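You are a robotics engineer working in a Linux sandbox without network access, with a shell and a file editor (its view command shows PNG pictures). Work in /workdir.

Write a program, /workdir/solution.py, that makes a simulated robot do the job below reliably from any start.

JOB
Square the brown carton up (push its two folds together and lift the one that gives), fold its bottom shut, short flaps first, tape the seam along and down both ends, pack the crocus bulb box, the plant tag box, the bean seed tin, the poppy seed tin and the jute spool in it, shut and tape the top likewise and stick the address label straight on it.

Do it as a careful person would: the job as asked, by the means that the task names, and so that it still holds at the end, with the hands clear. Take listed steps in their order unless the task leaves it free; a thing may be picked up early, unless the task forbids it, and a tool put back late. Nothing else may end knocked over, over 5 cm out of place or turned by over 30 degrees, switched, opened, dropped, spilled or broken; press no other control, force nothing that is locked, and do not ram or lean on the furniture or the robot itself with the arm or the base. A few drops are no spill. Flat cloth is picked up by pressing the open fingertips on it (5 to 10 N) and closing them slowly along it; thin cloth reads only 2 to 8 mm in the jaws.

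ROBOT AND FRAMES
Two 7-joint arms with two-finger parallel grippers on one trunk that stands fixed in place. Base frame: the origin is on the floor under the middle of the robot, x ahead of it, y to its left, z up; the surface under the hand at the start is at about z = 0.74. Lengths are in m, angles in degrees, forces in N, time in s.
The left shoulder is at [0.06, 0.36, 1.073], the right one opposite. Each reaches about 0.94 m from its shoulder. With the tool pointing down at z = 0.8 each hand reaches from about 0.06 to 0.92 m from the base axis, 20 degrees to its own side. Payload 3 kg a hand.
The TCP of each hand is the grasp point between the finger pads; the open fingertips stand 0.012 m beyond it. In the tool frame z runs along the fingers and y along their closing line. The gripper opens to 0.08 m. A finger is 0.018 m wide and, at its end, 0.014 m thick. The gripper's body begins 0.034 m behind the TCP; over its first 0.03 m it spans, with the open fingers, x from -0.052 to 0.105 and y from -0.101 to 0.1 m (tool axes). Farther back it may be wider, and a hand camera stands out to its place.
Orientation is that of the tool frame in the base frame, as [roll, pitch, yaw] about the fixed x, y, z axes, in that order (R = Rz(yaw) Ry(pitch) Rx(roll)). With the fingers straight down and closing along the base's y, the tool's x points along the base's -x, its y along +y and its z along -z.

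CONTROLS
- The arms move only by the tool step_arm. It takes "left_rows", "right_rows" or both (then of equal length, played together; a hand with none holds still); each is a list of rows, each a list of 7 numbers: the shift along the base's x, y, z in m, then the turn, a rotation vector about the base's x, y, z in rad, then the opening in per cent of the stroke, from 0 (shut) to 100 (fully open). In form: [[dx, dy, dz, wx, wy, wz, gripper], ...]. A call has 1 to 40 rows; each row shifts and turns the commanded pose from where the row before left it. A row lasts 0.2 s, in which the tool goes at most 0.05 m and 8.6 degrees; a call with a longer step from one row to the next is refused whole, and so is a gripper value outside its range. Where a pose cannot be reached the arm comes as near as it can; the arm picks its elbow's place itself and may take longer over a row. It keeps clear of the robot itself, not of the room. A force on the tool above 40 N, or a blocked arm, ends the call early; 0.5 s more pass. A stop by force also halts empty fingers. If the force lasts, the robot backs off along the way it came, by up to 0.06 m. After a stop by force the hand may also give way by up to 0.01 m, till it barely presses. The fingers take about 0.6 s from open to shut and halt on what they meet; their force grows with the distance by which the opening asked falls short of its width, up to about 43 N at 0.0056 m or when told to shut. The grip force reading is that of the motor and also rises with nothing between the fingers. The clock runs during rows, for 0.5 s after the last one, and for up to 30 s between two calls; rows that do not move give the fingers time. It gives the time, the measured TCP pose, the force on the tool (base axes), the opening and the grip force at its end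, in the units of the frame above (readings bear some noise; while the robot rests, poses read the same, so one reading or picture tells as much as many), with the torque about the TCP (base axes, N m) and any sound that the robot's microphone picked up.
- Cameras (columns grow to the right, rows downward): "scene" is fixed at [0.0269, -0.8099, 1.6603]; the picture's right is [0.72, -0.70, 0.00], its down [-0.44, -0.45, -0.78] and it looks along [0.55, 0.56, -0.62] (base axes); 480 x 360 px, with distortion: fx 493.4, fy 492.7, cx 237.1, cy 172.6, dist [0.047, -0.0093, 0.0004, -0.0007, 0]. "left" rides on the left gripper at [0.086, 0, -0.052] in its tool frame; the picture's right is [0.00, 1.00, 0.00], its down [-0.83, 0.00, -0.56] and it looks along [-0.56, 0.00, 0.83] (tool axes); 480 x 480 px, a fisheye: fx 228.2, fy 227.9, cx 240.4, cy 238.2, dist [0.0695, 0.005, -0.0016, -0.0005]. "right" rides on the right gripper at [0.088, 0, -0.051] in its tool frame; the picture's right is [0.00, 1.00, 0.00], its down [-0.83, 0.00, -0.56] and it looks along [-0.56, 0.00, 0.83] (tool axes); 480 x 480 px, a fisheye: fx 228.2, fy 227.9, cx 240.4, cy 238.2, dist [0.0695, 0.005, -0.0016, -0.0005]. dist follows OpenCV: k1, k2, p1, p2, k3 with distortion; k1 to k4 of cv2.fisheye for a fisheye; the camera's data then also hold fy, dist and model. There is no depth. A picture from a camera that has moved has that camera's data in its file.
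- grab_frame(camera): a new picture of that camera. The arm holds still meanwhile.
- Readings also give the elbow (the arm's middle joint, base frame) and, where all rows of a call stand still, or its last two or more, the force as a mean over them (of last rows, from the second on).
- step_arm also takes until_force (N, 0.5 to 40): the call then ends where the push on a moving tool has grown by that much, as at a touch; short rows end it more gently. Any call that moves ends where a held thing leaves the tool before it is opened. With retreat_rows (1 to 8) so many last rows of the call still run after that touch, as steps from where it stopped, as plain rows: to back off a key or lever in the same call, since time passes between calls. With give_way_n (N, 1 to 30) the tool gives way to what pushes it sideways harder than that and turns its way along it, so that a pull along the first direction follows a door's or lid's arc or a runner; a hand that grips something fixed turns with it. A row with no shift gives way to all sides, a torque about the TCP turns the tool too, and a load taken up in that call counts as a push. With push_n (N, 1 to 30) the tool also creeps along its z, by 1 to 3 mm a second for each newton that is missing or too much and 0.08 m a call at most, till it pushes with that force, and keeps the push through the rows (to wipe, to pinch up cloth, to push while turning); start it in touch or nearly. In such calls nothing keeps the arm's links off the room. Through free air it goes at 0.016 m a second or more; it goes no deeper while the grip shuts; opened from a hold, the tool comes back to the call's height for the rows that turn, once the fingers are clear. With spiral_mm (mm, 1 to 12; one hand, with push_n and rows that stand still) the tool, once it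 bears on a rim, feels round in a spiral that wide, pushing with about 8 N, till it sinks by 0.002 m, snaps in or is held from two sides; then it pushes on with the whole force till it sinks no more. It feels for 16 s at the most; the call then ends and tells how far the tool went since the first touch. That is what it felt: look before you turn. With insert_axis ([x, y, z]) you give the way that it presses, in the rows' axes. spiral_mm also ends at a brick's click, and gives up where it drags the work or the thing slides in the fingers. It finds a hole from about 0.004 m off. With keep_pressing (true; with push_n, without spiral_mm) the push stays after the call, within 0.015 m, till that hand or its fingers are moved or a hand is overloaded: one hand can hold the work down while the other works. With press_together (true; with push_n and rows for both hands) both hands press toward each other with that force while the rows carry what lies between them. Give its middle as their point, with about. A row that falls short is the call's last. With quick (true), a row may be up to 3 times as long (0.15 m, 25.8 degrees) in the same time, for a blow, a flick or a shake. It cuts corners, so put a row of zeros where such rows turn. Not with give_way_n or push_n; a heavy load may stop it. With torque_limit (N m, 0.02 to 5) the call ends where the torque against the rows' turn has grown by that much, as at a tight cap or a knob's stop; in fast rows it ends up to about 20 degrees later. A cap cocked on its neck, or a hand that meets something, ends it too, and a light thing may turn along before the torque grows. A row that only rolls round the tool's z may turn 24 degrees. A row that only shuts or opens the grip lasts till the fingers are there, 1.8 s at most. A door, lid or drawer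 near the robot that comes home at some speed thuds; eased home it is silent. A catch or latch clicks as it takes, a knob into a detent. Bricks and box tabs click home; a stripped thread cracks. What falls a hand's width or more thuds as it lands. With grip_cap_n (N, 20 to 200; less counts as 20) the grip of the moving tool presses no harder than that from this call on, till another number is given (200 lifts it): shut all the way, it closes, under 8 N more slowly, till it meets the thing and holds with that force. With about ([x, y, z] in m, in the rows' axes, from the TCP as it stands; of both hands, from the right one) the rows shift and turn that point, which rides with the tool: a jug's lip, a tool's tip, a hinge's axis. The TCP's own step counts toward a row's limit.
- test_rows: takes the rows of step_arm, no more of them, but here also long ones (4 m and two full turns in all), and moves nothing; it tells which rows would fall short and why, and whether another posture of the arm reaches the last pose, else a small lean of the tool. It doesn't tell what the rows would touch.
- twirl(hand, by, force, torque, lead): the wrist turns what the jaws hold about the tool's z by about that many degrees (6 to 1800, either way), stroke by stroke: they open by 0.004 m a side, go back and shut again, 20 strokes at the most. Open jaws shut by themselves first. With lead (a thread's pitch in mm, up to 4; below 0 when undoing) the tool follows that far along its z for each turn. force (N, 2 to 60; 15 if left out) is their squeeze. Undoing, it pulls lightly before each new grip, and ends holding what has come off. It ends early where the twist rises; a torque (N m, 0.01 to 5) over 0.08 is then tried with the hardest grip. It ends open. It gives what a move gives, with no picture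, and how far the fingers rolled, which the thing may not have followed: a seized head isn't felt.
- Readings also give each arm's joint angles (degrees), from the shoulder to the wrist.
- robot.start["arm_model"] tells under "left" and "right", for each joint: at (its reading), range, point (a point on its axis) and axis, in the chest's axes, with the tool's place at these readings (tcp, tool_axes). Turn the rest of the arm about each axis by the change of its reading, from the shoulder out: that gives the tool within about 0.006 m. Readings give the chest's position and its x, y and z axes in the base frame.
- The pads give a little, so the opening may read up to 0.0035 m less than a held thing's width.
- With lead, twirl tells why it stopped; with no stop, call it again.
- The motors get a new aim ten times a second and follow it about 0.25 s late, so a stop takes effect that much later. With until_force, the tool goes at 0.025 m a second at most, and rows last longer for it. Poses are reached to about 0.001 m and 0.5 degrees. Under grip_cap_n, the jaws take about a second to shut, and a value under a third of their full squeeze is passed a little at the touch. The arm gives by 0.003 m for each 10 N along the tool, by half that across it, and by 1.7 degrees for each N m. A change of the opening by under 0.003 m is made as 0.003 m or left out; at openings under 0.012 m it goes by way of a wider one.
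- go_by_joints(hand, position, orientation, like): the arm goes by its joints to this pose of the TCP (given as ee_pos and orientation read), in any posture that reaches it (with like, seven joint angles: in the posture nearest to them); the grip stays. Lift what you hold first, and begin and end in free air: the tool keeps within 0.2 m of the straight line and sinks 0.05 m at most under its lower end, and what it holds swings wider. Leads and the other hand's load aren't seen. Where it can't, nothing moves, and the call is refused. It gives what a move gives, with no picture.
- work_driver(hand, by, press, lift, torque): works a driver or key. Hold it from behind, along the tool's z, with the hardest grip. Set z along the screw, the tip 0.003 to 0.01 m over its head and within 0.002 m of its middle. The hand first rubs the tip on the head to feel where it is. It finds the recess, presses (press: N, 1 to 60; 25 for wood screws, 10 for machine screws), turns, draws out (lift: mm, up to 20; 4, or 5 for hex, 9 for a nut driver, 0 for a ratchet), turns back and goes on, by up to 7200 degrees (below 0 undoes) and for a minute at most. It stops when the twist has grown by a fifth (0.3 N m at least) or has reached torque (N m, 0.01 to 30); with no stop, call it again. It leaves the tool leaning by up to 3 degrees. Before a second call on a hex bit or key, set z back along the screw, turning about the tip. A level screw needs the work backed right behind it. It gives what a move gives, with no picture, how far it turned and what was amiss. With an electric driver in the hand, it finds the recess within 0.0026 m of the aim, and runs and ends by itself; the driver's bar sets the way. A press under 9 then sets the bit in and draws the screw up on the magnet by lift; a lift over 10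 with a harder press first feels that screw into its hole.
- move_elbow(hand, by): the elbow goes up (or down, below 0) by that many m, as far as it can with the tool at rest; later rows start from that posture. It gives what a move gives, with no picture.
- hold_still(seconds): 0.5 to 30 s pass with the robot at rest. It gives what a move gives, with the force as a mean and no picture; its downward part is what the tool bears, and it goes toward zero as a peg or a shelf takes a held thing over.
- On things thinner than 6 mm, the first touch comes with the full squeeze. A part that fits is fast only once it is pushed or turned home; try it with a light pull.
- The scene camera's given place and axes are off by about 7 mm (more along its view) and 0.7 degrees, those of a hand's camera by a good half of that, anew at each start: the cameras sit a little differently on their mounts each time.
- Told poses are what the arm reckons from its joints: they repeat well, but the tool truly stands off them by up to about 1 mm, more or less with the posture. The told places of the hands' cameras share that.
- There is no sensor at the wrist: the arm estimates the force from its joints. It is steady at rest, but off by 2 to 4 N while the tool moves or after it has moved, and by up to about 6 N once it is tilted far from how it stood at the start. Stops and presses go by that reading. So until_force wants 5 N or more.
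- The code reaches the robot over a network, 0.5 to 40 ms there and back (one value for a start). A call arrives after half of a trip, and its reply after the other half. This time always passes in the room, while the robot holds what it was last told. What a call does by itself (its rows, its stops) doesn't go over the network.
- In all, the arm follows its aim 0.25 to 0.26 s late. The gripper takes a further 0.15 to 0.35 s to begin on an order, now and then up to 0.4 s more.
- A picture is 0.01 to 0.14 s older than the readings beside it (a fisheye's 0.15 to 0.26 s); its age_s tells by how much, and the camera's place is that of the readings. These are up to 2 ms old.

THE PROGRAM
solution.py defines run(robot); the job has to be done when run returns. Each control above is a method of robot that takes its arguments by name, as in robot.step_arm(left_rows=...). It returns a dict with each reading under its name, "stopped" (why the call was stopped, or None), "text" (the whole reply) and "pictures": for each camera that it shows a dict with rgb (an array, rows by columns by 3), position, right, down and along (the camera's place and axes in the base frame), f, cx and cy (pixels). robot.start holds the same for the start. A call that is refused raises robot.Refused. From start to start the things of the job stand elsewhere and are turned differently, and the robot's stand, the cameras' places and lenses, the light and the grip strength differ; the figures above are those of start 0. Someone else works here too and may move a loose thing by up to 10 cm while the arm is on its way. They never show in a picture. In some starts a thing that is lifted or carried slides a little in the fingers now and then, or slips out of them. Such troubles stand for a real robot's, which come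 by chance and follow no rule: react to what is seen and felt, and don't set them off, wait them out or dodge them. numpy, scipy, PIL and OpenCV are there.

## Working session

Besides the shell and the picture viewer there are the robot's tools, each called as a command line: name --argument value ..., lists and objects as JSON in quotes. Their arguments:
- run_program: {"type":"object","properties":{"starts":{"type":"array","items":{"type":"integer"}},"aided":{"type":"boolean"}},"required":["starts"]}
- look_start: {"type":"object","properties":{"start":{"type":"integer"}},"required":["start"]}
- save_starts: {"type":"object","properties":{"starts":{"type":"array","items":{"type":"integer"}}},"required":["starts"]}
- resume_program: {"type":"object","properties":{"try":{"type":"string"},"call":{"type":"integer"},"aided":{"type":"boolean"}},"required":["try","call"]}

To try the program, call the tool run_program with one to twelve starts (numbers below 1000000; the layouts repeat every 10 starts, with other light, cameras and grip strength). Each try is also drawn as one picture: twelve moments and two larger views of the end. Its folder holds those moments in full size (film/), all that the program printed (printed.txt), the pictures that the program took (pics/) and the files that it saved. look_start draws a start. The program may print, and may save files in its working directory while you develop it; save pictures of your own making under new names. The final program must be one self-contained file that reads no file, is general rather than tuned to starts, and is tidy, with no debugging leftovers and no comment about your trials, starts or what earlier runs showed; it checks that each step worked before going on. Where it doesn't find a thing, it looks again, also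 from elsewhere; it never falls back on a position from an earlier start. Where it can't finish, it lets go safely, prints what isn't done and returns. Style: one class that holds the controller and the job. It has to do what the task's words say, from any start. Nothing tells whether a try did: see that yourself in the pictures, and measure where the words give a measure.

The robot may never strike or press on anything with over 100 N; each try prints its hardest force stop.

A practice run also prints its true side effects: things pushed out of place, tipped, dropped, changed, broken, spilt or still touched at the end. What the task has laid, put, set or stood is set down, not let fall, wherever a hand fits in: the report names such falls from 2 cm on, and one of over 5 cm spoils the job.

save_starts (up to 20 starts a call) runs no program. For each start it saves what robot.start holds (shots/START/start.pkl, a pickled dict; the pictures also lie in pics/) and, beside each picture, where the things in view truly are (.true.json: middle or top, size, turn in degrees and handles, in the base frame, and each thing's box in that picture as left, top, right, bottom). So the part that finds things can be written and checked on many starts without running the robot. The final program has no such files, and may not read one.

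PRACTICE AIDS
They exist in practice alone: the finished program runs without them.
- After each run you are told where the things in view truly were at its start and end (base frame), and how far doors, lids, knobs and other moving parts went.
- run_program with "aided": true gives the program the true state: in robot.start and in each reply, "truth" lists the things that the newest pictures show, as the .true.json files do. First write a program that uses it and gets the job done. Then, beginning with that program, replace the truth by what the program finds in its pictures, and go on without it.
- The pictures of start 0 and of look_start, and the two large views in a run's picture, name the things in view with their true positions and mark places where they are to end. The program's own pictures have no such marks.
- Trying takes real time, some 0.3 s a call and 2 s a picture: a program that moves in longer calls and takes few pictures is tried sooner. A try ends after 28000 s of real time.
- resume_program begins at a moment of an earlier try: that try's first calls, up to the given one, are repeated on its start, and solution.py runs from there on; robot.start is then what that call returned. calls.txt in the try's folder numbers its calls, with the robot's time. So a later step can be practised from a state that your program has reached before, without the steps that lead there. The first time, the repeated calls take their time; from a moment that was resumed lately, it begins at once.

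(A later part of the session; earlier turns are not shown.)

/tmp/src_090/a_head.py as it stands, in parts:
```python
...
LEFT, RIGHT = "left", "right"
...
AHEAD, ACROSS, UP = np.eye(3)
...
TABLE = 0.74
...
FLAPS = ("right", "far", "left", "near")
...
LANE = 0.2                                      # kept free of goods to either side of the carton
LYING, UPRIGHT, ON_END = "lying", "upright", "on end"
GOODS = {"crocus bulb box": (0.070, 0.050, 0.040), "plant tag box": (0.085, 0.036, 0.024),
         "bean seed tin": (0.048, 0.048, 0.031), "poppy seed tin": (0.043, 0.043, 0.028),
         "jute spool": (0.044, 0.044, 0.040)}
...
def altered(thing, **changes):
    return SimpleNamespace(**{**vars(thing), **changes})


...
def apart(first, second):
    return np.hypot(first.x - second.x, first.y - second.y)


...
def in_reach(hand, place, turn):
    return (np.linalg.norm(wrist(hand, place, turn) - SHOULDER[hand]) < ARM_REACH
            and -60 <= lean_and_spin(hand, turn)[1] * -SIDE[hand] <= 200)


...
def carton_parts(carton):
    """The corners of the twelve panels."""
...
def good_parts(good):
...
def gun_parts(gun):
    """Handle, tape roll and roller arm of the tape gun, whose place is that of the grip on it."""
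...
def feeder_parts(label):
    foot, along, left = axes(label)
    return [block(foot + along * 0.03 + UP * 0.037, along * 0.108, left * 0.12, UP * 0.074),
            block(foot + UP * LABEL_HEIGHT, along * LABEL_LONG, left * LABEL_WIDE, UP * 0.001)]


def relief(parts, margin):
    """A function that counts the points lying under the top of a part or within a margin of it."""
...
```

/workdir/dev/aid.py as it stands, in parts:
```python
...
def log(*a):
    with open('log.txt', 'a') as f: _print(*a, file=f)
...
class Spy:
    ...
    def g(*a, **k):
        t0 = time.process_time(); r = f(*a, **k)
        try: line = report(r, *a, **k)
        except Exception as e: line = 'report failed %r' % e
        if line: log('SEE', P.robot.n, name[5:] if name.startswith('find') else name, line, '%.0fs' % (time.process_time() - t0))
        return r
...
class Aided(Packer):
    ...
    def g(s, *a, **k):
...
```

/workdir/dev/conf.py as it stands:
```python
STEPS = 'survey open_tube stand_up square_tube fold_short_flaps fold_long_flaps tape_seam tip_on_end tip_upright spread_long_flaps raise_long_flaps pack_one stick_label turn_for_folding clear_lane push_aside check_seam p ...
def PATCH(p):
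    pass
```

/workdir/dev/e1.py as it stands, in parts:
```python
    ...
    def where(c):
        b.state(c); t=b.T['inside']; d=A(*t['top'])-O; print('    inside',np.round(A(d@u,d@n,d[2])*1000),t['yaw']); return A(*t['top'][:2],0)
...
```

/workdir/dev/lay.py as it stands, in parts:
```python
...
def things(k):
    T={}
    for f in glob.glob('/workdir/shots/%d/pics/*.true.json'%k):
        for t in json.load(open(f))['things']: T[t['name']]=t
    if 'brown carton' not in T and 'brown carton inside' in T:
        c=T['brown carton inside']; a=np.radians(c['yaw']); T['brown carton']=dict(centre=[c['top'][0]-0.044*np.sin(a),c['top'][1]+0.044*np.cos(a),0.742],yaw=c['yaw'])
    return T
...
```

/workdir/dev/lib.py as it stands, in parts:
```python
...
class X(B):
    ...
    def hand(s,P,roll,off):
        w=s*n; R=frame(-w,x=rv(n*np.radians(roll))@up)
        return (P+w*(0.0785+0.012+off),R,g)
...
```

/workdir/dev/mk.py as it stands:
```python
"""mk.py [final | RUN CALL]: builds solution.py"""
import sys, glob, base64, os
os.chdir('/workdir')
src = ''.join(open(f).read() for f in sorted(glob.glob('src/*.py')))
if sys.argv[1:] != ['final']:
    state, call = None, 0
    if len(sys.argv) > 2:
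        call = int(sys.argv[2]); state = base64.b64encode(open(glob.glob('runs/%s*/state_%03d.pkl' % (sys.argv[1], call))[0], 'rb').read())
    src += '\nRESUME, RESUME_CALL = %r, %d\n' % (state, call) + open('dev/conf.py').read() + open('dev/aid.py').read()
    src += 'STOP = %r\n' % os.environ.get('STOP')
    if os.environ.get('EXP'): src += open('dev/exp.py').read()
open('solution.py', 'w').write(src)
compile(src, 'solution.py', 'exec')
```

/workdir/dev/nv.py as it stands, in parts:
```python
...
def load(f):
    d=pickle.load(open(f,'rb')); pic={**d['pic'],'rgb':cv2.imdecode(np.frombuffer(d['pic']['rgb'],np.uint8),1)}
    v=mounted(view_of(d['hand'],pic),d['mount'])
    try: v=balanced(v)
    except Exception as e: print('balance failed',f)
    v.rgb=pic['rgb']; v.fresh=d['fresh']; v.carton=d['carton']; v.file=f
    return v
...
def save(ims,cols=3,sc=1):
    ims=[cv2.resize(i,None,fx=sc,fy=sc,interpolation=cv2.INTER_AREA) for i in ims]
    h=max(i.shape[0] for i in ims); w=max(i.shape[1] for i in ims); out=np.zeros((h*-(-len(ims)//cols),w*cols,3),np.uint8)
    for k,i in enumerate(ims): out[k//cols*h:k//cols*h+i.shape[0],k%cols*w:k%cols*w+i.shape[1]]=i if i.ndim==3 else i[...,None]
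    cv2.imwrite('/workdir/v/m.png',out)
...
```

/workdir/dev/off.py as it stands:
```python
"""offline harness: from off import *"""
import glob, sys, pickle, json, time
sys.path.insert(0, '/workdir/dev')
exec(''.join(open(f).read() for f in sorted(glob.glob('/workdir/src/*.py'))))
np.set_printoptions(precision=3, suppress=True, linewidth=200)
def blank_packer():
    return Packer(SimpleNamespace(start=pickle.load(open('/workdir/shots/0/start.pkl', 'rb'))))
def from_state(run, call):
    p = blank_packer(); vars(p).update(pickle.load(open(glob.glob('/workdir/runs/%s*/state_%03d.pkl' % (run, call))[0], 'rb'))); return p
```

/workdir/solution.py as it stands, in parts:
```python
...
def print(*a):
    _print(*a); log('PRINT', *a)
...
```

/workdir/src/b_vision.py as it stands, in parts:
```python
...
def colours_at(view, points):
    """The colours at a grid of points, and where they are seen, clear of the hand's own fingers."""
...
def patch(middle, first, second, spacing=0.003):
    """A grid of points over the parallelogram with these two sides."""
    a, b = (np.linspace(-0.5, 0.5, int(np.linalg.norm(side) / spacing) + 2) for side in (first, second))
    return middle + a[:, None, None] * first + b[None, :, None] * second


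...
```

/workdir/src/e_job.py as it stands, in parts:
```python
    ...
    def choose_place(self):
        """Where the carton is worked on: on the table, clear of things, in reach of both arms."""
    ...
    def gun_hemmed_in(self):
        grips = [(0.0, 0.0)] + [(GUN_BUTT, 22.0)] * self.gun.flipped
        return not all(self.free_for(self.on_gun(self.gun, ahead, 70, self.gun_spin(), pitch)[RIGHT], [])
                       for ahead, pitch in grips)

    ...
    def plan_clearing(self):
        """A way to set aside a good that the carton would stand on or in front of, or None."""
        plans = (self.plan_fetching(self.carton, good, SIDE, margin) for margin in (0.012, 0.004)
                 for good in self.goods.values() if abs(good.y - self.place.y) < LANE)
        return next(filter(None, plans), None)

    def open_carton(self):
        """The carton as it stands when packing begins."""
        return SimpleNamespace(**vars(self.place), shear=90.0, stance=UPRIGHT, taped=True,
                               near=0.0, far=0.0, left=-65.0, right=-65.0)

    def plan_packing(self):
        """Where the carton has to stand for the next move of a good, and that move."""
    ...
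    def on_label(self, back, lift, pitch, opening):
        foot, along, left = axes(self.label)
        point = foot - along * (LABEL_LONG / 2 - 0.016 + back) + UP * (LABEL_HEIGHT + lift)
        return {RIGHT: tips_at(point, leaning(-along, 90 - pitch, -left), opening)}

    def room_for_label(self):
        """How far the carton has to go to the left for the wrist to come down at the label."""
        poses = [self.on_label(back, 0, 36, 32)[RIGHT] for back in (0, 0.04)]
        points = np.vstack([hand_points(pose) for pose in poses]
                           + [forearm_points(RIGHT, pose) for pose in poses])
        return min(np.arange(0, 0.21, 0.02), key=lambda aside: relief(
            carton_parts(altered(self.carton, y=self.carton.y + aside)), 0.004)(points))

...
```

View /workdir/runs/091_start37/film.png

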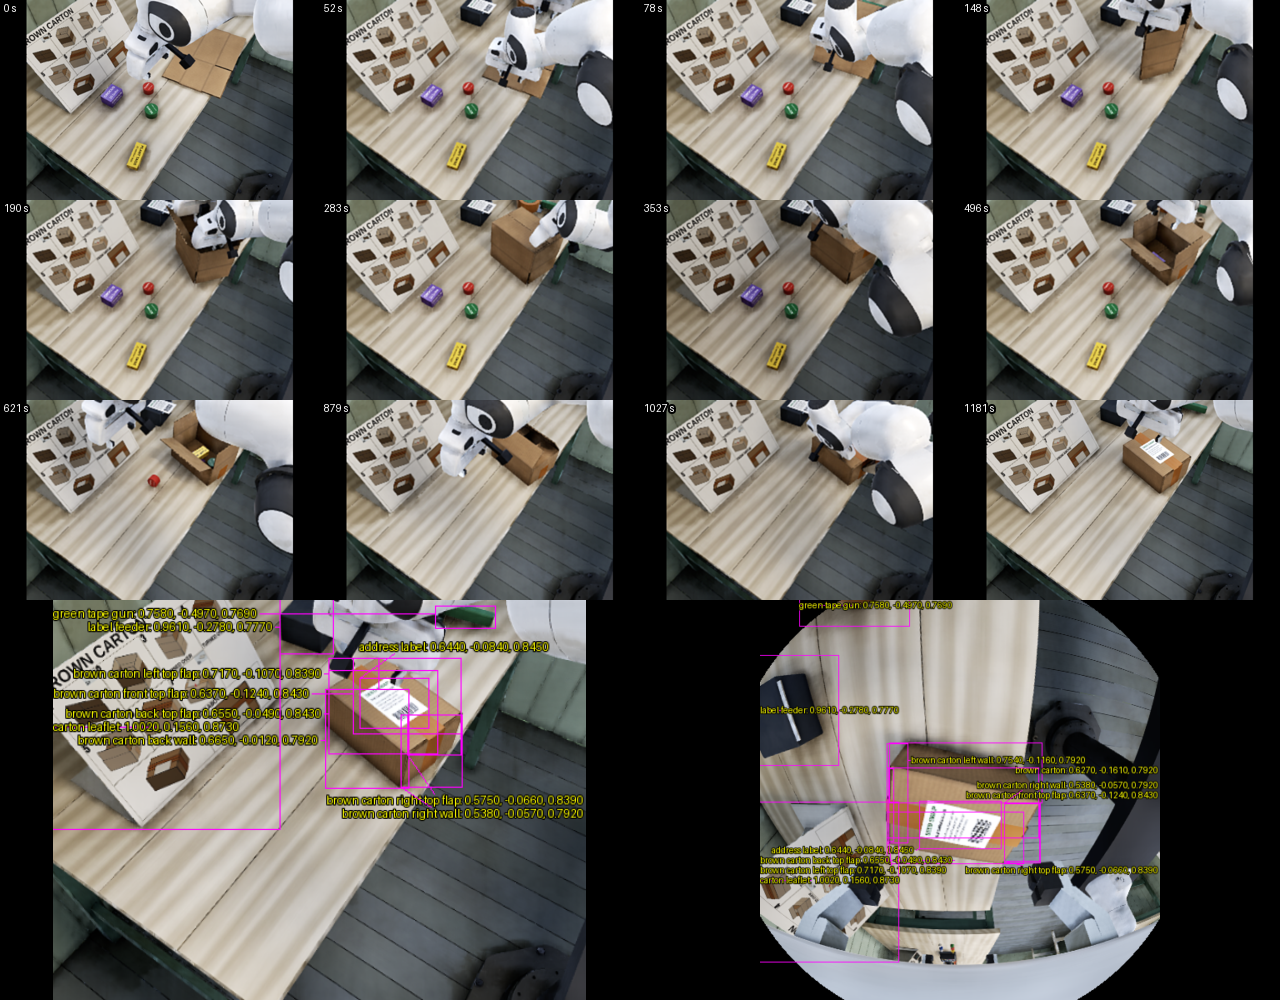

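```bash
cd /workdir; ls v | head -40
```

```text
a.png
all_left.png
all_right.png
all_scene.png
b.png
m.png
r0.png
s0.png
```

```bash
cd /workdir && python3 dev/mk.py final && cat > dev/lint.py <<'EOF'
import ast,re,collections
s=open('/workdir/solution.py').read(); t=ast.parse(s)
words=collections.Counter(re.findall(r'\w+',s))
for n in ast.walk(t):
    if isinstance(n,(ast.FunctionDef,ast.ClassDef)) and words[n.name]<2: print('unused def',n.name)
    if isinstance(n,(ast.Import,ast.ImportFrom)):
        for a in n.names:
            if words[(a.asname or a.name)]<2: print('unused import',a.name)
    if isinstance(n,ast.FunctionDef):
        st={x.id for x in ast.walk(n) if isinstance(x,ast.Name) and isinstance(x.ctx,ast.Store)}|{a.arg for a in n.args.args}
        ld={x.id for x in ast.walk(n) if isinstance(x,ast.Name) and isinstance(x.ctx,ast.Load)}
        if st-ld-{'_','self'}: print('unused local',n.name,st-ld-{'_','self'})
for n in t.body:
    if isinstance(n,ast.Assign):
        for x in ast.walk(n):
            if isinstance(x,ast.Name) and isinstance(x.ctx,ast.Store) and words[x.id]<2: print('unused const',x.id)
L=s.split('\n'); print(len(L),'lines; >110:',sum(len(l)>110 for l in L),'>100:',sum(len(l)>100 for l in L),'max',max(map(len,L)))
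for i,l in enumerate(L):
    if len(l)>110: print(i+1,l.strip()[:60])
EOF
python3 dev/lint.py
```

```text
unused def run
unused def __init__
unused local push_aside {'along'}
1847 lines; >110: 16 >100: 70 max 125
331 dist=picture["dist"], colours=cv2.GaussianBlur(np.float32(pi
338 weights = (np.linalg.norm(points - view.place, axis=2) ** -3
430 counts = np.int32(np.minimum(np.linalg.norm(corners[ends[:, 
539 return max((thing for thing in things if thing.match > least
611 or best_of((good for spot in blobs(views, name, 0.7 * high, 
671 for bar in itertools.islice(green_bars(views), 3) for half i
994 RIGHT: (top + along * 0.14 - left * 0.03 + UP * 0.09, pointi
1238 return {RIGHT: (place + UP * GUN_GRIP_HEIGHT, about(left, -p
1302 goal = altered(blend(self.gun, self.gun_home, min(1, 0.1 / a
1326 self.move(*(self.on_gun(self.gun, GUN_BUTT, 0, spin, 22, slo
1328 self.move(*(self.on_gun(home, GUN_BUTT, 0, last, slope * 0.6
1406 self.move(*(roller(-END - 0.018 * sind(angle), (top + 0.006)
1413 self.move(*(roller(wall - 0.008, -0.044, slope) for slope in
1530 cost = abs(tilt) / 8 + abs(askew) / 5 + abs(roll) / 4 + 3 * 
1535 yield cost, (place, turn, min(100, (needed + 0.024) / STROKE
1784 return self.drag_gun if self.gun_hemmed_in() and apart(self.
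```

```bash
cd /workdir/dev && cat > lay2.py <<'EOF'
from off import *
import re
for d in sorted(glob.glob('/workdir/runs/090*')):
    p=from_state(d.split('/')[-1],int(re.findall(r'STEP \w+ call (\d+)',open(d+'/log.txt').read())[1]))
    f=lambda t:'(%.2f,%.2f,%.0f)'%(t.x,t.y,t.yaw)
    print(d[-1],'edge %.3f'%p.table_edge,'pl(%.2f,%.2f)'%(p.place.x,p.place.y),'C'+f(p.carton),'G'+f(p.gun),'L'+f(p.label),' '.join('%.2f,%.2f'%(g.x,g.y) for g in p.goods.values()))
EOF
python3 lay2.py
```

```text
0 edge 0.518 pl(0.64,-0.14) C(0.65,-0.14,-94) G(0.71,-0.55,24) L(0.91,-0.31,17) 0.72,0.33 0.84,0.18 0.62,0.17 0.90,0.07 0.74,0.12
1 edge 0.518 pl(0.64,-0.14) C(0.66,-0.21,-93) G(0.70,-0.50,5) L(0.94,-0.28,-1) 0.57,0.18 0.70,0.25 0.57,0.30 0.88,-0.04 0.86,0.17
2 edge 0.520 pl(0.64,-0.14) C(0.67,-0.18,-72) G(0.71,-0.54,21) L(0.88,-0.30,-17) 0.62,0.17 0.60,0.26 0.65,0.07 0.70,0.34 0.86,-0.17
3 edge 0.519 pl(0.64,-0.14) C(0.67,-0.14,-113) G(0.70,-0.49,-1) L(0.93,-0.28,-3) 0.59,0.16 0.74,0.12 0.64,0.27 0.79,0.30 0.89,-0.13
4 edge 0.520 pl(0.64,-0.14) C(0.74,-0.21,-94) G(0.72,-0.57,13) L(0.92,-0.36,-3) 0.71,0.04 0.68,0.15 0.77,0.20 0.80,0.10 0.93,-0.21
5 edge 0.515 pl(0.64,-0.16) C(0.66,-0.19,-66) G(0.80,-0.50,-15) L(0.95,-0.30,-11) 0.64,0.08 0.83,-0.05 0.63,0.33 0.71,0.18 0.77,0.10
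6 edge 0.512 pl(0.64,-0.14) C(0.63,-0.25,-84) G(0.70,-0.63,-8) L(0.92,-0.40,-1) 0.87,-0.01 0.75,0.19 0.60,0.16 0.84,0.14 0.84,-0.17
7 edge 0.509 pl(0.64,-0.14) C(0.63,-0.17,-82) G(0.72,-0.52,7) L(0.93,-0.28,6) 0.83,0.23 0.61,0.37 0.67,0.20 0.74,0.12 0.89,-0.15
8 edge 0.561 pl(0.66,-0.13) C(0.75,-0.15,-83) G(0.81,-0.50,-8) L(0.95,-0.30,-27) 0.64,0.17 0.78,0.12 0.90,0.13 0.79,0.27 0.58,0.05
9 edge 0.519 pl(0.64,-0.14) C(0.71,-0.00,-106) G(0.78,-0.43,10) L(0.90,-0.23,-1) 0.93,0.22 0.61,0.38 0.56,0.21 0.84,0.35 0.72,0.30
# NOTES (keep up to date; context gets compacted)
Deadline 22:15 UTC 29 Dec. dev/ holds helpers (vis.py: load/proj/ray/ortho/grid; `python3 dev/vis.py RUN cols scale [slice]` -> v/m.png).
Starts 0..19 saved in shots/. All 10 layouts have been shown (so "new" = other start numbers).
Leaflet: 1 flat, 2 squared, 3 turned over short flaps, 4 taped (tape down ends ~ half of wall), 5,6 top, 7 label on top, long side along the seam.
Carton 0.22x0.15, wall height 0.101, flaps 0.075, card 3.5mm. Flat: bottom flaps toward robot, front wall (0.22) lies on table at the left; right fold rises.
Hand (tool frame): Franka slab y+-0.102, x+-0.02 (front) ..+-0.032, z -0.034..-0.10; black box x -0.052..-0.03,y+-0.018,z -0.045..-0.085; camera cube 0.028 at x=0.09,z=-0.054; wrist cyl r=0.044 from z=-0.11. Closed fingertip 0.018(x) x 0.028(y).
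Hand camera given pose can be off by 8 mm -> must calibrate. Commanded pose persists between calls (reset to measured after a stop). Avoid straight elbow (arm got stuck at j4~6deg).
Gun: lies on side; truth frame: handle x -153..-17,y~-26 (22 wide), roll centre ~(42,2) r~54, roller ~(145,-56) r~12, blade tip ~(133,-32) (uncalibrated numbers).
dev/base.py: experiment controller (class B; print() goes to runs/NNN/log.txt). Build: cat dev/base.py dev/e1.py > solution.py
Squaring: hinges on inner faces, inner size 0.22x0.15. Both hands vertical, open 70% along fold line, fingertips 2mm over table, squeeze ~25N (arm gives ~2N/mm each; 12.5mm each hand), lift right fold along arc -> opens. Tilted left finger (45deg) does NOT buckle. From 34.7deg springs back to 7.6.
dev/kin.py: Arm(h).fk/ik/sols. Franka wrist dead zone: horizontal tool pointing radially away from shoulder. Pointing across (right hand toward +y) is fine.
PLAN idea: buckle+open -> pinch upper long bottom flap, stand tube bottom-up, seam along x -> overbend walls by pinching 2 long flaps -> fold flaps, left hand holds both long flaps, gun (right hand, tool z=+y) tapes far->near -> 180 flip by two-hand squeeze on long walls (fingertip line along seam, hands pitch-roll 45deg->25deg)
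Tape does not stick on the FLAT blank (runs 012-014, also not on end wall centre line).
NO time creep seen (run 018; run 017 was propped by finger). Wall springback lying: max 34.7->7.6, 79.6->25.5, 109->46.8. Forces 1-3 N after buckle. Opening to 79 w left tilt 26 works (015), to 109 by lifting left side (016, end state call 38).
```

```bash
cd /workdir/dev && cat > plan3.py <<'EOF'
"""plan3.py FIRST LAST: planners on made-up layouts"""
from off import *
def layout(seed):
    r=np.random.default_rng(seed); U=r.uniform; p=blank_packer(); p.table_edge=0.56 if r.random()<0.15 else U(0.505,0.525)
    while True:
        c=SimpleNamespace(x=U(p.table_edge+0.12,0.76),y=U(-0.26,0.0),yaw=U(-116,-64),shear=2.0,stance=LYING,taped=False,**dict.fromkeys(FLAPS,0.0))
        g=SimpleNamespace(x=U(0.69,0.82),y=U(-0.64,-0.42),yaw=U(-20,25),flipped=False)
        l=SimpleNamespace(x=U(0.88,0.96),y=U(-0.41,-0.22),yaw=U(-28,20))
        if np.hypot(g.x,g.y)>0.96: continue
        cp=np.vstack(carton_parts(c)); low=lambda parts:np.vstack([np.linspace(q[i],q[j],8) for q in parts for i in range(len(q)) for j in range(i)])*(1,1,0)+UP*(TABLE+0.001)
        if relief(gun_parts(g),0.03)(low(carton_parts(c)+feeder_parts(l))) or relief(feeder_parts(l),0.02)(low(carton_parts(c))): continue
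        break
    hits=relief(carton_parts(c)+gun_parts(g)+feeder_parts(l),0.035); p.goods={}
    for n in GOODS:
        while True:
            o=SimpleNamespace(name=n,x=U(p.table_edge+0.04,0.935),y=U(-0.3,0.39),yaw=U(0,180),size=GOODS[n],axis=None if n.endswith('box') else 2)
            if np.hypot(o.x,o.y)<0.96 and not hits(good_parts(o)[0]*(1,1,0)+UP*(TABLE+0.001)) and all(apart(o,q)>0.09 for q in p.goods.values()): break
        p.goods[n]=o
    p.carton,p.gun,p.label=c,g,l; p.choose_place(); return p
def sim(p):
    out=[]; bad=False
    for i in range(7):
        plan=p.plan_clearing()
        if not plan: break
        n=plan.good.name; p.goods[n]=plan.rest; out.append('%s:%s%.0f~'%(n[:3],plan.hand[0],plan.cost))
    left=['%s(%.2f,%.2f)'%(n[:3],g.x,g.y) for n,g in p.goods.items() if abs(g.y-p.place.y)<LANE]
    if left: out.append('LANE %s'%left); bad=True
    out.append('|')
    p.carton=altered(p.open_carton(),left=50.,right=50.,near=90.,far=90.)
    if p.gun_hemmed_in(): out.append('GUN(%.2f,%.2f)'%(p.gun.x,p.gun.y)); bad=True
    p.carton=p.open_carton()
    for i in range(20):
        if not p.goods: break
        try: stand,planner,plan=p.plan_packing()
        except RuntimeError as e: out.append('FAIL '+' '.join('%s(%.2f,%.2f,%.0f)'%(n[:3],g.x,g.y,g.yaw) for n,g in p.goods.items())); bad=True; break
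        if stand is not p.carton: p.carton=stand; out.append('[y%.2f]'%stand.y); continue
        n=plan.good.name
        if plan.spot: p.spots[plan.spot].append(p.goods.pop(n)); out.append('%s:%s%.0f'%(n[:3],plan.hand[0],plan.cost))
        else: p.goods[n]=plan.rest; out.append('%s:%s%.0f~'%(n[:3],plan.hand[0],plan.cost))
    else: out.append('LOOP'); bad=True
    p.carton=altered(p.open_carton(),**dict.fromkeys(FLAPS,90.0)); a=p.room_for_label()
    if a>0.15: out.append('push %.2f'%a); bad=True
    if not all(in_reach(RIGHT,*p.on_label(*q,32)[RIGHT][:2]) for q in ((0,0,36),(0.07,0.15,60),(-0.01,0.14,40))): out.append('LABEL'); bad=True
    return bad,' '.join(out)
if __name__=='__main__':
    for k in range(int(sys.argv[1]),int(sys.argv[2])):
        p=layout(k); t=time.time(); bad,r=sim(p)
        if bad or time.time()-t>25: print(k,'pl(%.2f,%.2f)'%(p.place.x,p.place.y),r,'%.0fs'%(time.time()-t),flush=True)
EOF
export OMP_NUM_THREADS=1 OPENBLAS_NUM_THREADS=1; timeout 560 python3 plan3.py 0 50 > /tmp/pa & timeout 560 python3 plan3.py 50 100 > /tmp/pb; wait; cat /tmp/pa /tmp/pb | cut -c1-220
```

```text
0 pl(0.64,-0.14) pop:l0~ LANE ['jut(0.91,-0.05)'] | cro:l0 pla:l0 bea:l0 pop:l0 FAIL jut(0.91,-0.05,103) 11s
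3 pl(0.66,-0.11) LANE ['pla(0.91,-0.16)'] | cro:l4 bea:l0 pop:l0 jut:l0 FAIL pla(0.91,-0.16,153) 10s
4 pl(0.64,-0.14) LANE ['pla(0.90,-0.03)'] | cro:l0 bea:l2 pop:l0 jut:l0 FAIL pla(0.90,-0.03,55) 8s
5 pl(0.64,-0.14) LANE ['pla(0.92,-0.02)'] | cro:l0 bea:l0 pop:l0 jut:l0 FAIL pla(0.92,-0.02,169) 8s
8 pl(0.64,-0.14) | cro:l0 pla:l0 pop:l0 jut:l3~ jut:l0 FAIL bea(0.93,0.14,17) 20s
10 pl(0.64,-0.14) LANE ['jut(0.92,-0.02)'] | cro:l0 pla:l0 bea:l0 pop:l0 FAIL jut(0.92,-0.02,67) 10s
11 pl(0.66,-0.11) cro:r8~ bea:r0~ jut:r0~ LANE ['pop(0.93,0.02)'] | cro:r0 pla:l0 bea:r0 jut:r0 FAIL pop(0.93,0.02,124) 14s
15 pl(0.64,-0.14) pop:l2~ LANE ['jut(0.93,-0.10)'] | cro:l0 pla:l6~ pla:l0 bea:l0 pop:l0 FAIL jut(0.93,-0.10,141) 11s
19 pl(0.64,-0.14) LANE ['pop(0.88,-0.00)'] | cro:l0 pla:l0 bea:l0 jut:l0 FAIL pop(0.88,-0.00,23) 13s
25 pl(0.64,-0.14) pop:r0~ jut:r3~ LANE ['bea(0.90,0.04)'] | cro:l0 pla:l7~ pla:l0 pop:r0 jut:r0 FAIL bea(0.90,0.04,139) 19s
27 pl(0.64,-0.14) LANE ['bea(0.93,-0.02)'] | cro:l0 pla:l0 pop:l0 jut:l7~ jut:l0 FAIL bea(0.93,-0.02,117) 21s
30 pl(0.64,-0.14) LANE ['pop(0.92,-0.07)'] | cro:l0 pla:l2 bea:l0 jut:l2 FAIL pop(0.92,-0.07,149) 14s
31 pl(0.64,-0.14) LANE ['pla(0.89,0.06)'] | cro:l10~ cro:l0 bea:l0 pop:l0 jut:l0 FAIL pla(0.89,0.06,114) 9s
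33 pl(0.64,-0.14) LANE ['pop(0.91,0.04)'] | cro:l0 pla:l13~ pla:l0 bea:l0 jut:l0 FAIL pop(0.91,0.04,147) 15s
40 pl(0.64,-0.14) LANE ['pop(0.91,-0.12)'] | cro:l8~ cro:l0 pla:l0 bea:l0 jut:l0 FAIL pop(0.91,-0.12,77) 15s
43 pl(0.64,-0.14) cro:r7~ jut:r0~ | cro:r0 bea:l0 pop:l0 jut:r0 FAIL pla(0.92,0.28,96) 10s
44 pl(0.66,-0.11) LANE ['cro(0.93,-0.14)'] | pla:l0 bea:l0 pop:l0 jut:l0 FAIL cro(0.93,-0.14,137) 9s
45 pl(0.64,-0.14) jut:r5~ LANE ['cro(0.93,-0.05)'] | pla:l0 bea:l0 pop:l0 jut:r0 FAIL cro(0.93,-0.05,125) 10s
49 pl(0.64,-0.14) LANE ['pla(0.91,-0.01)'] | cro:l2 bea:l0 pop:l2 jut:l0 FAIL pla(0.91,-0.01,27) 8s
52 pl(0.64,-0.14) LANE ['pla(0.92,0.03)'] | cro:l0 bea:l0 pop:l0 jut:l0 FAIL pla(0.92,0.03,83) 9s
57 pl(0.64,-0.14) LANE ['pla(0.93,0.04)'] | cro:l0 bea:l2 pop:l0 jut:l2 FAIL pla(0.93,0.04,36) 9s
58 pl(0.64,-0.14) LANE ['bea(0.89,0.01)'] | cro:l0 [y-0.19] pla:r1 pop:l3~ pop:l0 [y-0.14] jut:l0 FAIL bea(0.89,0.01,37) 22s
61 pl(0.64,-0.14) LANE ['pop(0.93,-0.11)'] | cro:l0 pla:l0 bea:l0 jut:l2 FAIL pop(0.93,-0.11,167) 13s
63 pl(0.64,-0.14) LANE ['bea(0.93,-0.01)'] | cro:l0 pla:l0 pop:l2 jut:l0 FAIL bea(0.93,-0.01,88) 17s
64 pl(0.64,-0.14) LANE ['jut(0.89,-0.03)'] | cro:l0 pla:l10~ pla:l0 bea:l0 pop:l0 FAIL jut(0.89,-0.03,115) 11s
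65 pl(0.66,-0.11) LANE ['bea(0.93,0.01)'] | cro:l2 pla:l0 pop:l2 FAIL bea(0.93,0.01,86) jut(0.92,0.12,135) 23s
67 pl(0.64,-0.14) LANE ['jut(0.93,-0.04)'] | cro:l2 pla:l0 bea:l0 FAIL pop(0.93,0.08,150) jut(0.93,-0.04,142) 21s
70 pl(0.64,-0.08) jut:r0~ LANE ['pla(0.92,-0.10)'] | [y-0.04] cro:r3 bea:l3~ bea:l0 pop:l0 jut:r0 FAIL pla(0.92,-0.10,47) 11s
71 pl(0.64,-0.14) jut:r3~ LANE ['pop(0.93,-0.10)'] | cro:l0 pla:l0 bea:l0 jut:r0 FAIL pop(0.93,-0.10,170) 15s
73 pl(0.64,-0.14) | cro:l0 bea:l0 pop:l3~ pop:l0 jut:l0 FAIL pla(0.93,0.12,152) 9s
74 pl(0.64,-0.14) bea:r7~ | pla:l0 bea:r0 pop:l0 jut:l0 FAIL cro(0.91,0.08,101) 8s
76 pl(0.64,-0.14) LANE ['pop(0.90,-0.07)'] | cro:l3~ cro:l0 pla:l7~ pla:l0 bea:l0 jut:l0 FAIL pop(0.90,-0.07,143) 15s
77 pl(0.64,-0.14) LANE ['pop(0.91,0.04)'] | cro:l0 pla:l0 bea:l3~ bea:l0 jut:l0 FAIL pop(0.91,0.04,47) 15s
79 pl(0.64,-0.14) | cro:l0 pla:l3~ pla:l0 bea:l0 pop:l0 jut:l0 push 0.16 0s
81 pl(0.64,-0.14) LANE ['cro(0.91,-0.09)'] | pla:l0 pop:l0 jut:l0 FAIL cro(0.91,-0.09,110) bea(0.93,0.06,54) 27s
83 pl(0.64,-0.14) LANE ['pop(0.93,-0.02)'] | cro:l0 pla:l13~ pla:l0 bea:l0 jut:l0 FAIL pop(0.93,-0.02,117) 15s
84 pl(0.64,-0.12) jut:r0~ LANE ['pop(0.91,-0.09)'] | cro:l5 pla:l0 bea:l0 jut:r0 FAIL pop(0.91,-0.09,117) 14s
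86 pl(0.64,-0.14) | cro:l0 pla:l2 bea:l0 pop:l0 FAIL jut(0.93,0.10,116) 10s
87 pl(0.64,-0.14) LANE ['pla(0.92,-0.07)'] | cro:l6~ cro:l0 bea:l0 pop:l0 jut:l0 FAIL pla(0.92,-0.07,16) 8s
89 pl(0.64,-0.14) bea:l0~ | cro:l5 bea:l0 pop:l0 jut:l0 FAIL pla(0.90,0.06,29) 8s
91 pl(0.64,-0.14) bea:r7~ LANE ['jut(0.93,-0.02)'] | cro:l0 pla:l7~ pla:l0 bea:r0 pop:l0 FAIL jut(0.93,-0.02,151) 11s
92 pl(0.64,-0.14) pla:r15~ LANE ['jut(0.91,0.06)'] | cro:l4 pla:r0 bea:l0 pop:l0 FAIL jut(0.91,0.06,13) 11s
94 pl(0.64,-0.14) LANE ['pop(0.92,-0.10)'] | cro:l0 pla:l10~ pla:l0 bea:l0 jut:l0 FAIL pop(0.92,-0.10,44) 14s
96 pl(0.64,-0.14) LANE ['cro(0.91,-0.08)'] | pla:l0 bea:l0 pop:l0 jut:l2 FAIL cro(0.91,-0.08,86) 8s
98 pl(0.64,-0.14) | cro:l0 bea:l3~ bea:l0 pop:l0 jut:l0 FAIL pla(0.92,0.10,103) 9s
```

```bash
cd /workdir/dev && sed -i 's/if np.hypot(o.x,o.y)<0.96 and/if np.hypot(o.x-0.06,abs(o.y)-0.36)<0.892 and/' plan3.py && export OMP_NUM_THREADS=1 OPENBLAS_NUM_THREADS=1; timeout 560 python3 plan3.py 0 100 > /tmp/pa & timeout 560 python3 plan3.py 100 200 > /tmp/pb; wait; cat /tmp/pa /tmp/pb | cut -c1-200
```

```text
3 pl(0.66,-0.11) LANE ['pla(0.91,-0.16)'] | cro:l4 bea:l0 pop:l0 jut:l0 FAIL pla(0.91,-0.16,153) 9s
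15 pl(0.64,-0.14) jut:l2~ | cro:l0 bea:l3~ bea:l0 pop:l0 jut:l0 FAIL pla(0.93,0.27,105) 9s
31 pl(0.64,-0.14) LANE ['pla(0.89,0.06)'] | cro:l10~ cro:l0 bea:l0 pop:l0 jut:l0 FAIL pla(0.89,0.06,114) 8s
40 pl(0.64,-0.14) LANE ['pop(0.91,-0.12)'] | cro:l8~ cro:l0 pla:l0 bea:l0 jut:l0 FAIL pop(0.91,-0.12,77) 13s
43 pl(0.64,-0.14) cro:r7~ | cro:r0 bea:l0 pop:l3~ pop:l0 jut:l0 FAIL pla(0.92,0.28,96) 9s
57 pl(0.64,-0.14) | cro:l0 bea:l2 pop:l0 jut:l2 FAIL pla(0.91,0.11,61) 7s
60 pl(0.64,-0.14) | cro:l0 bea:l0 pop:l0 jut:l0 FAIL pla(0.93,0.36,85) 7s
74 pl(0.64,-0.14) pop:r8~ | pla:l5~ pla:l0 bea:l0 pop:r0 jut:l0 FAIL cro(0.91,0.08,101) 9s
76 pl(0.64,-0.14) LANE ['pop(0.90,-0.07)'] | cro:l3~ cro:l0 pla:l7~ pla:l0 bea:l0 jut:l0 FAIL pop(0.90,-0.07,143) 15s
79 pl(0.64,-0.14) | cro:l0 pla:l3~ pla:l0 bea:l0 pop:l0 jut:l0 push 0.16 0s
84 pl(0.64,-0.12) jut:r0~ LANE ['pop(0.91,-0.09)'] | cro:l5 pla:l0 bea:l0 jut:r0 FAIL pop(0.91,-0.09,117) 15s
89 pl(0.64,-0.14) bea:l0~ | cro:l5 bea:l0 pop:l0 jut:l0 FAIL pla(0.90,0.06,29) 7s
91 pl(0.64,-0.14) LANE ['pop(0.91,-0.12)'] | cro:l5~ cro:l0 pla:l0 bea:l0 jut:l0 [y0.11] pop:r7~ pop:r0 11s
96 pl(0.64,-0.14) LANE ['pla(0.87,-0.12)'] | cro:l0 bea:l0 pop:l0 jut:l2 FAIL pla(0.87,-0.12,92) 9s
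103 pl(0.64,-0.10) pop:l7~ jut:r0~ LANE ['bea(0.93,-0.17)'] | cro:l0 pla:l0 pop:l0 jut:r0 [y0.10] bea:r7~ bea:r0 23s
112 pl(0.66,-0.11) jut:r3~ | cro:l0 bea:l0 pop:l5~ pop:l0 jut:r0 FAIL pla(0.87,0.38,92) 12s
113 pl(0.66,-0.11) | cro:l3~ cro:l0 pla:l0 bea:l0 jut:l0 FAIL pop(0.92,0.12,73) 12s
118 pl(0.64,-0.14) | cro:l0 pla:l0 bea:l3~ bea:l0 pop:l5~ pop:l0 jut:l0 push 0.16 0s
129 pl(0.64,-0.14) LANE ['cro(0.90,-0.10)'] | pla:l4 bea:l0 pop:l0 jut:l0 FAIL cro(0.90,-0.10,105) 8s
133 pl(0.64,-0.14) | cro:l6~ cro:l0 pla:l0 bea:l0 pop:l0 jut:l0 push 0.16 0s
140 pl(0.64,-0.14) bea:r0~ | pla:l12~ pla:l0 bea:r0 pop:l0 jut:l0 FAIL cro(0.91,0.10,62) 10s
142 pl(0.66,-0.11) | cro:l0 bea:l0 pop:l0 jut:l0 FAIL pla(0.90,0.10,61) 6s
152 pl(0.64,-0.10) bea:r0~ LANE ['pop(0.90,0.06)'] | cro:l0 pla:l9~ pla:l0 bea:r0 jut:l0 FAIL pop(0.90,0.06,95) 13s
158 pl(0.64,-0.14) LANE ['pop(0.91,-0.10)'] | cro:l0 pla:l13~ pla:l0 bea:l0 jut:l4~ jut:l0 FAIL pop(0.91,-0.10,131) 17s
186 pl(0.64,-0.14) | cro:l2 pla:l0 bea:l0 pop:l0 jut:l0 push 0.16 0s
198 pl(0.64,-0.14) pop:l5~ LANE ['pla(0.90,-0.07)'] | cro:l0 bea:l3~ bea:l0 pop:l0 jut:l0 FAIL pla(0.90,-0.07,55) 9s
```

```bash
cd /workdir/dev && cat lay.py | head -12; cat > lay3.py <<'EOF'
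from off import *
from lay import things
import re
for k in range(10):
    T={}
    for j in (k+110,k+100,k+10,k):
        try: T.update(things(j))
        except Exception: pass
    e=T.get('carton leaflet')
    if not e:
        import os
        for f in sorted(glob.glob('/workdir/runs/090_start4%d/see_00*.pkl'%k)):
            e=e or pickle.load(open(f,'rb'))['fresh'].get('carton leaflet')
    print(k,e and (e['centre'],e['size'],e['yaw'],e.get('tilt')),[round(T[n]['centre'][2],4) for n in GOODS if n in T][:2],' '.join('%s%.2f,%.2f'%(n[:2],*T[n]['centre'][:2]) for n in GOODS if n in T and T[n]['centre'][0]>0.79))
EOF
python3 lay3.py
```

```text
import sys,json,glob,numpy as np,cv2
from vis import montage,save
def things(k):
    T={}
    for f in glob.glob('/workdir/shots/%d/pics/*.true.json'%k):
        for t in json.load(open(f))['things']: T[t['name']]=t
    if 'brown carton' not in T and 'brown carton inside' in T:
        c=T['brown carton inside']; a=np.radians(c['yaw']); T['brown carton']=dict(centre=[c['top'][0]-0.044*np.sin(a),c['top'][1]+0.044*np.cos(a),0.742],yaw=c['yaw'])
    return T
if __name__=='__main__':
  ims=[]
  for k in map(int,sys.argv[1:]):
0 None [0.76, 0.752] pl0.83,0.18 po0.89,0.07
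1 None [0.76, 0.752] po0.88,-0.04 ju0.86,0.17
2 None [0.76, 0.752] ju0.86,-0.17
3 None [0.76, 0.752] ju0.90,-0.13
4 None [0.76, 0.752] po0.80,0.10 ju0.94,-0.21
5 None [0.76, 0.752] pl0.83,-0.05
6 None [0.76, 0.752] cr0.87,-0.01 po0.84,0.14 ju0.84,-0.17
7 ([1.002, 0.156, 0.873], [0.42, 0.193, 0.265], -91.0, 0) [0.76, 0.752] cr0.83,0.23 ju0.89,-0.15
8 None [0.76, 0.752] be0.90,0.14 po0.79,0.27
9 None [0.76, 0.752] cr0.93,0.22 po0.84,0.35
```

```bash
cd /workdir/dev && cat > ortho10.py <<'EOF'
from nv import *
ims=[]
for k in range(10):
    V=[load(f) for f in sorted(glob.glob('/workdir/runs/090_start4%d/see_00[0-6]*.pkl'%k))]
    P=patch(np.array([0.82,-0.1,TABLE]),-AHEAD*0.76,-ACROSS*1.5,0.004)
    best=np.full(P.shape[:2],9.0); im=np.zeros(P.shape,np.float32)
    for v in V[:2]:
        c,s=colours_at(v,P); d=np.where(s,np.linalg.norm(P-v.place,axis=2),9); m=d<best; im[m]=c[m]; best=np.minimum(best,d)
    im=np.ascontiguousarray(np.uint8(np.clip(im[...,::-1]*200,0,255)))
    for x in (0.9,1.0): r=int((1.2-x)/0.004); im[r,::4]=(0,0,255)
    cv2.putText(im,str(k),(2,14),0,0.5,(0,255,0)); ims.append(im)
save(ims,cols=3,sc=1)
EOF
python3 ortho10.py
```

```text
(no output)
```

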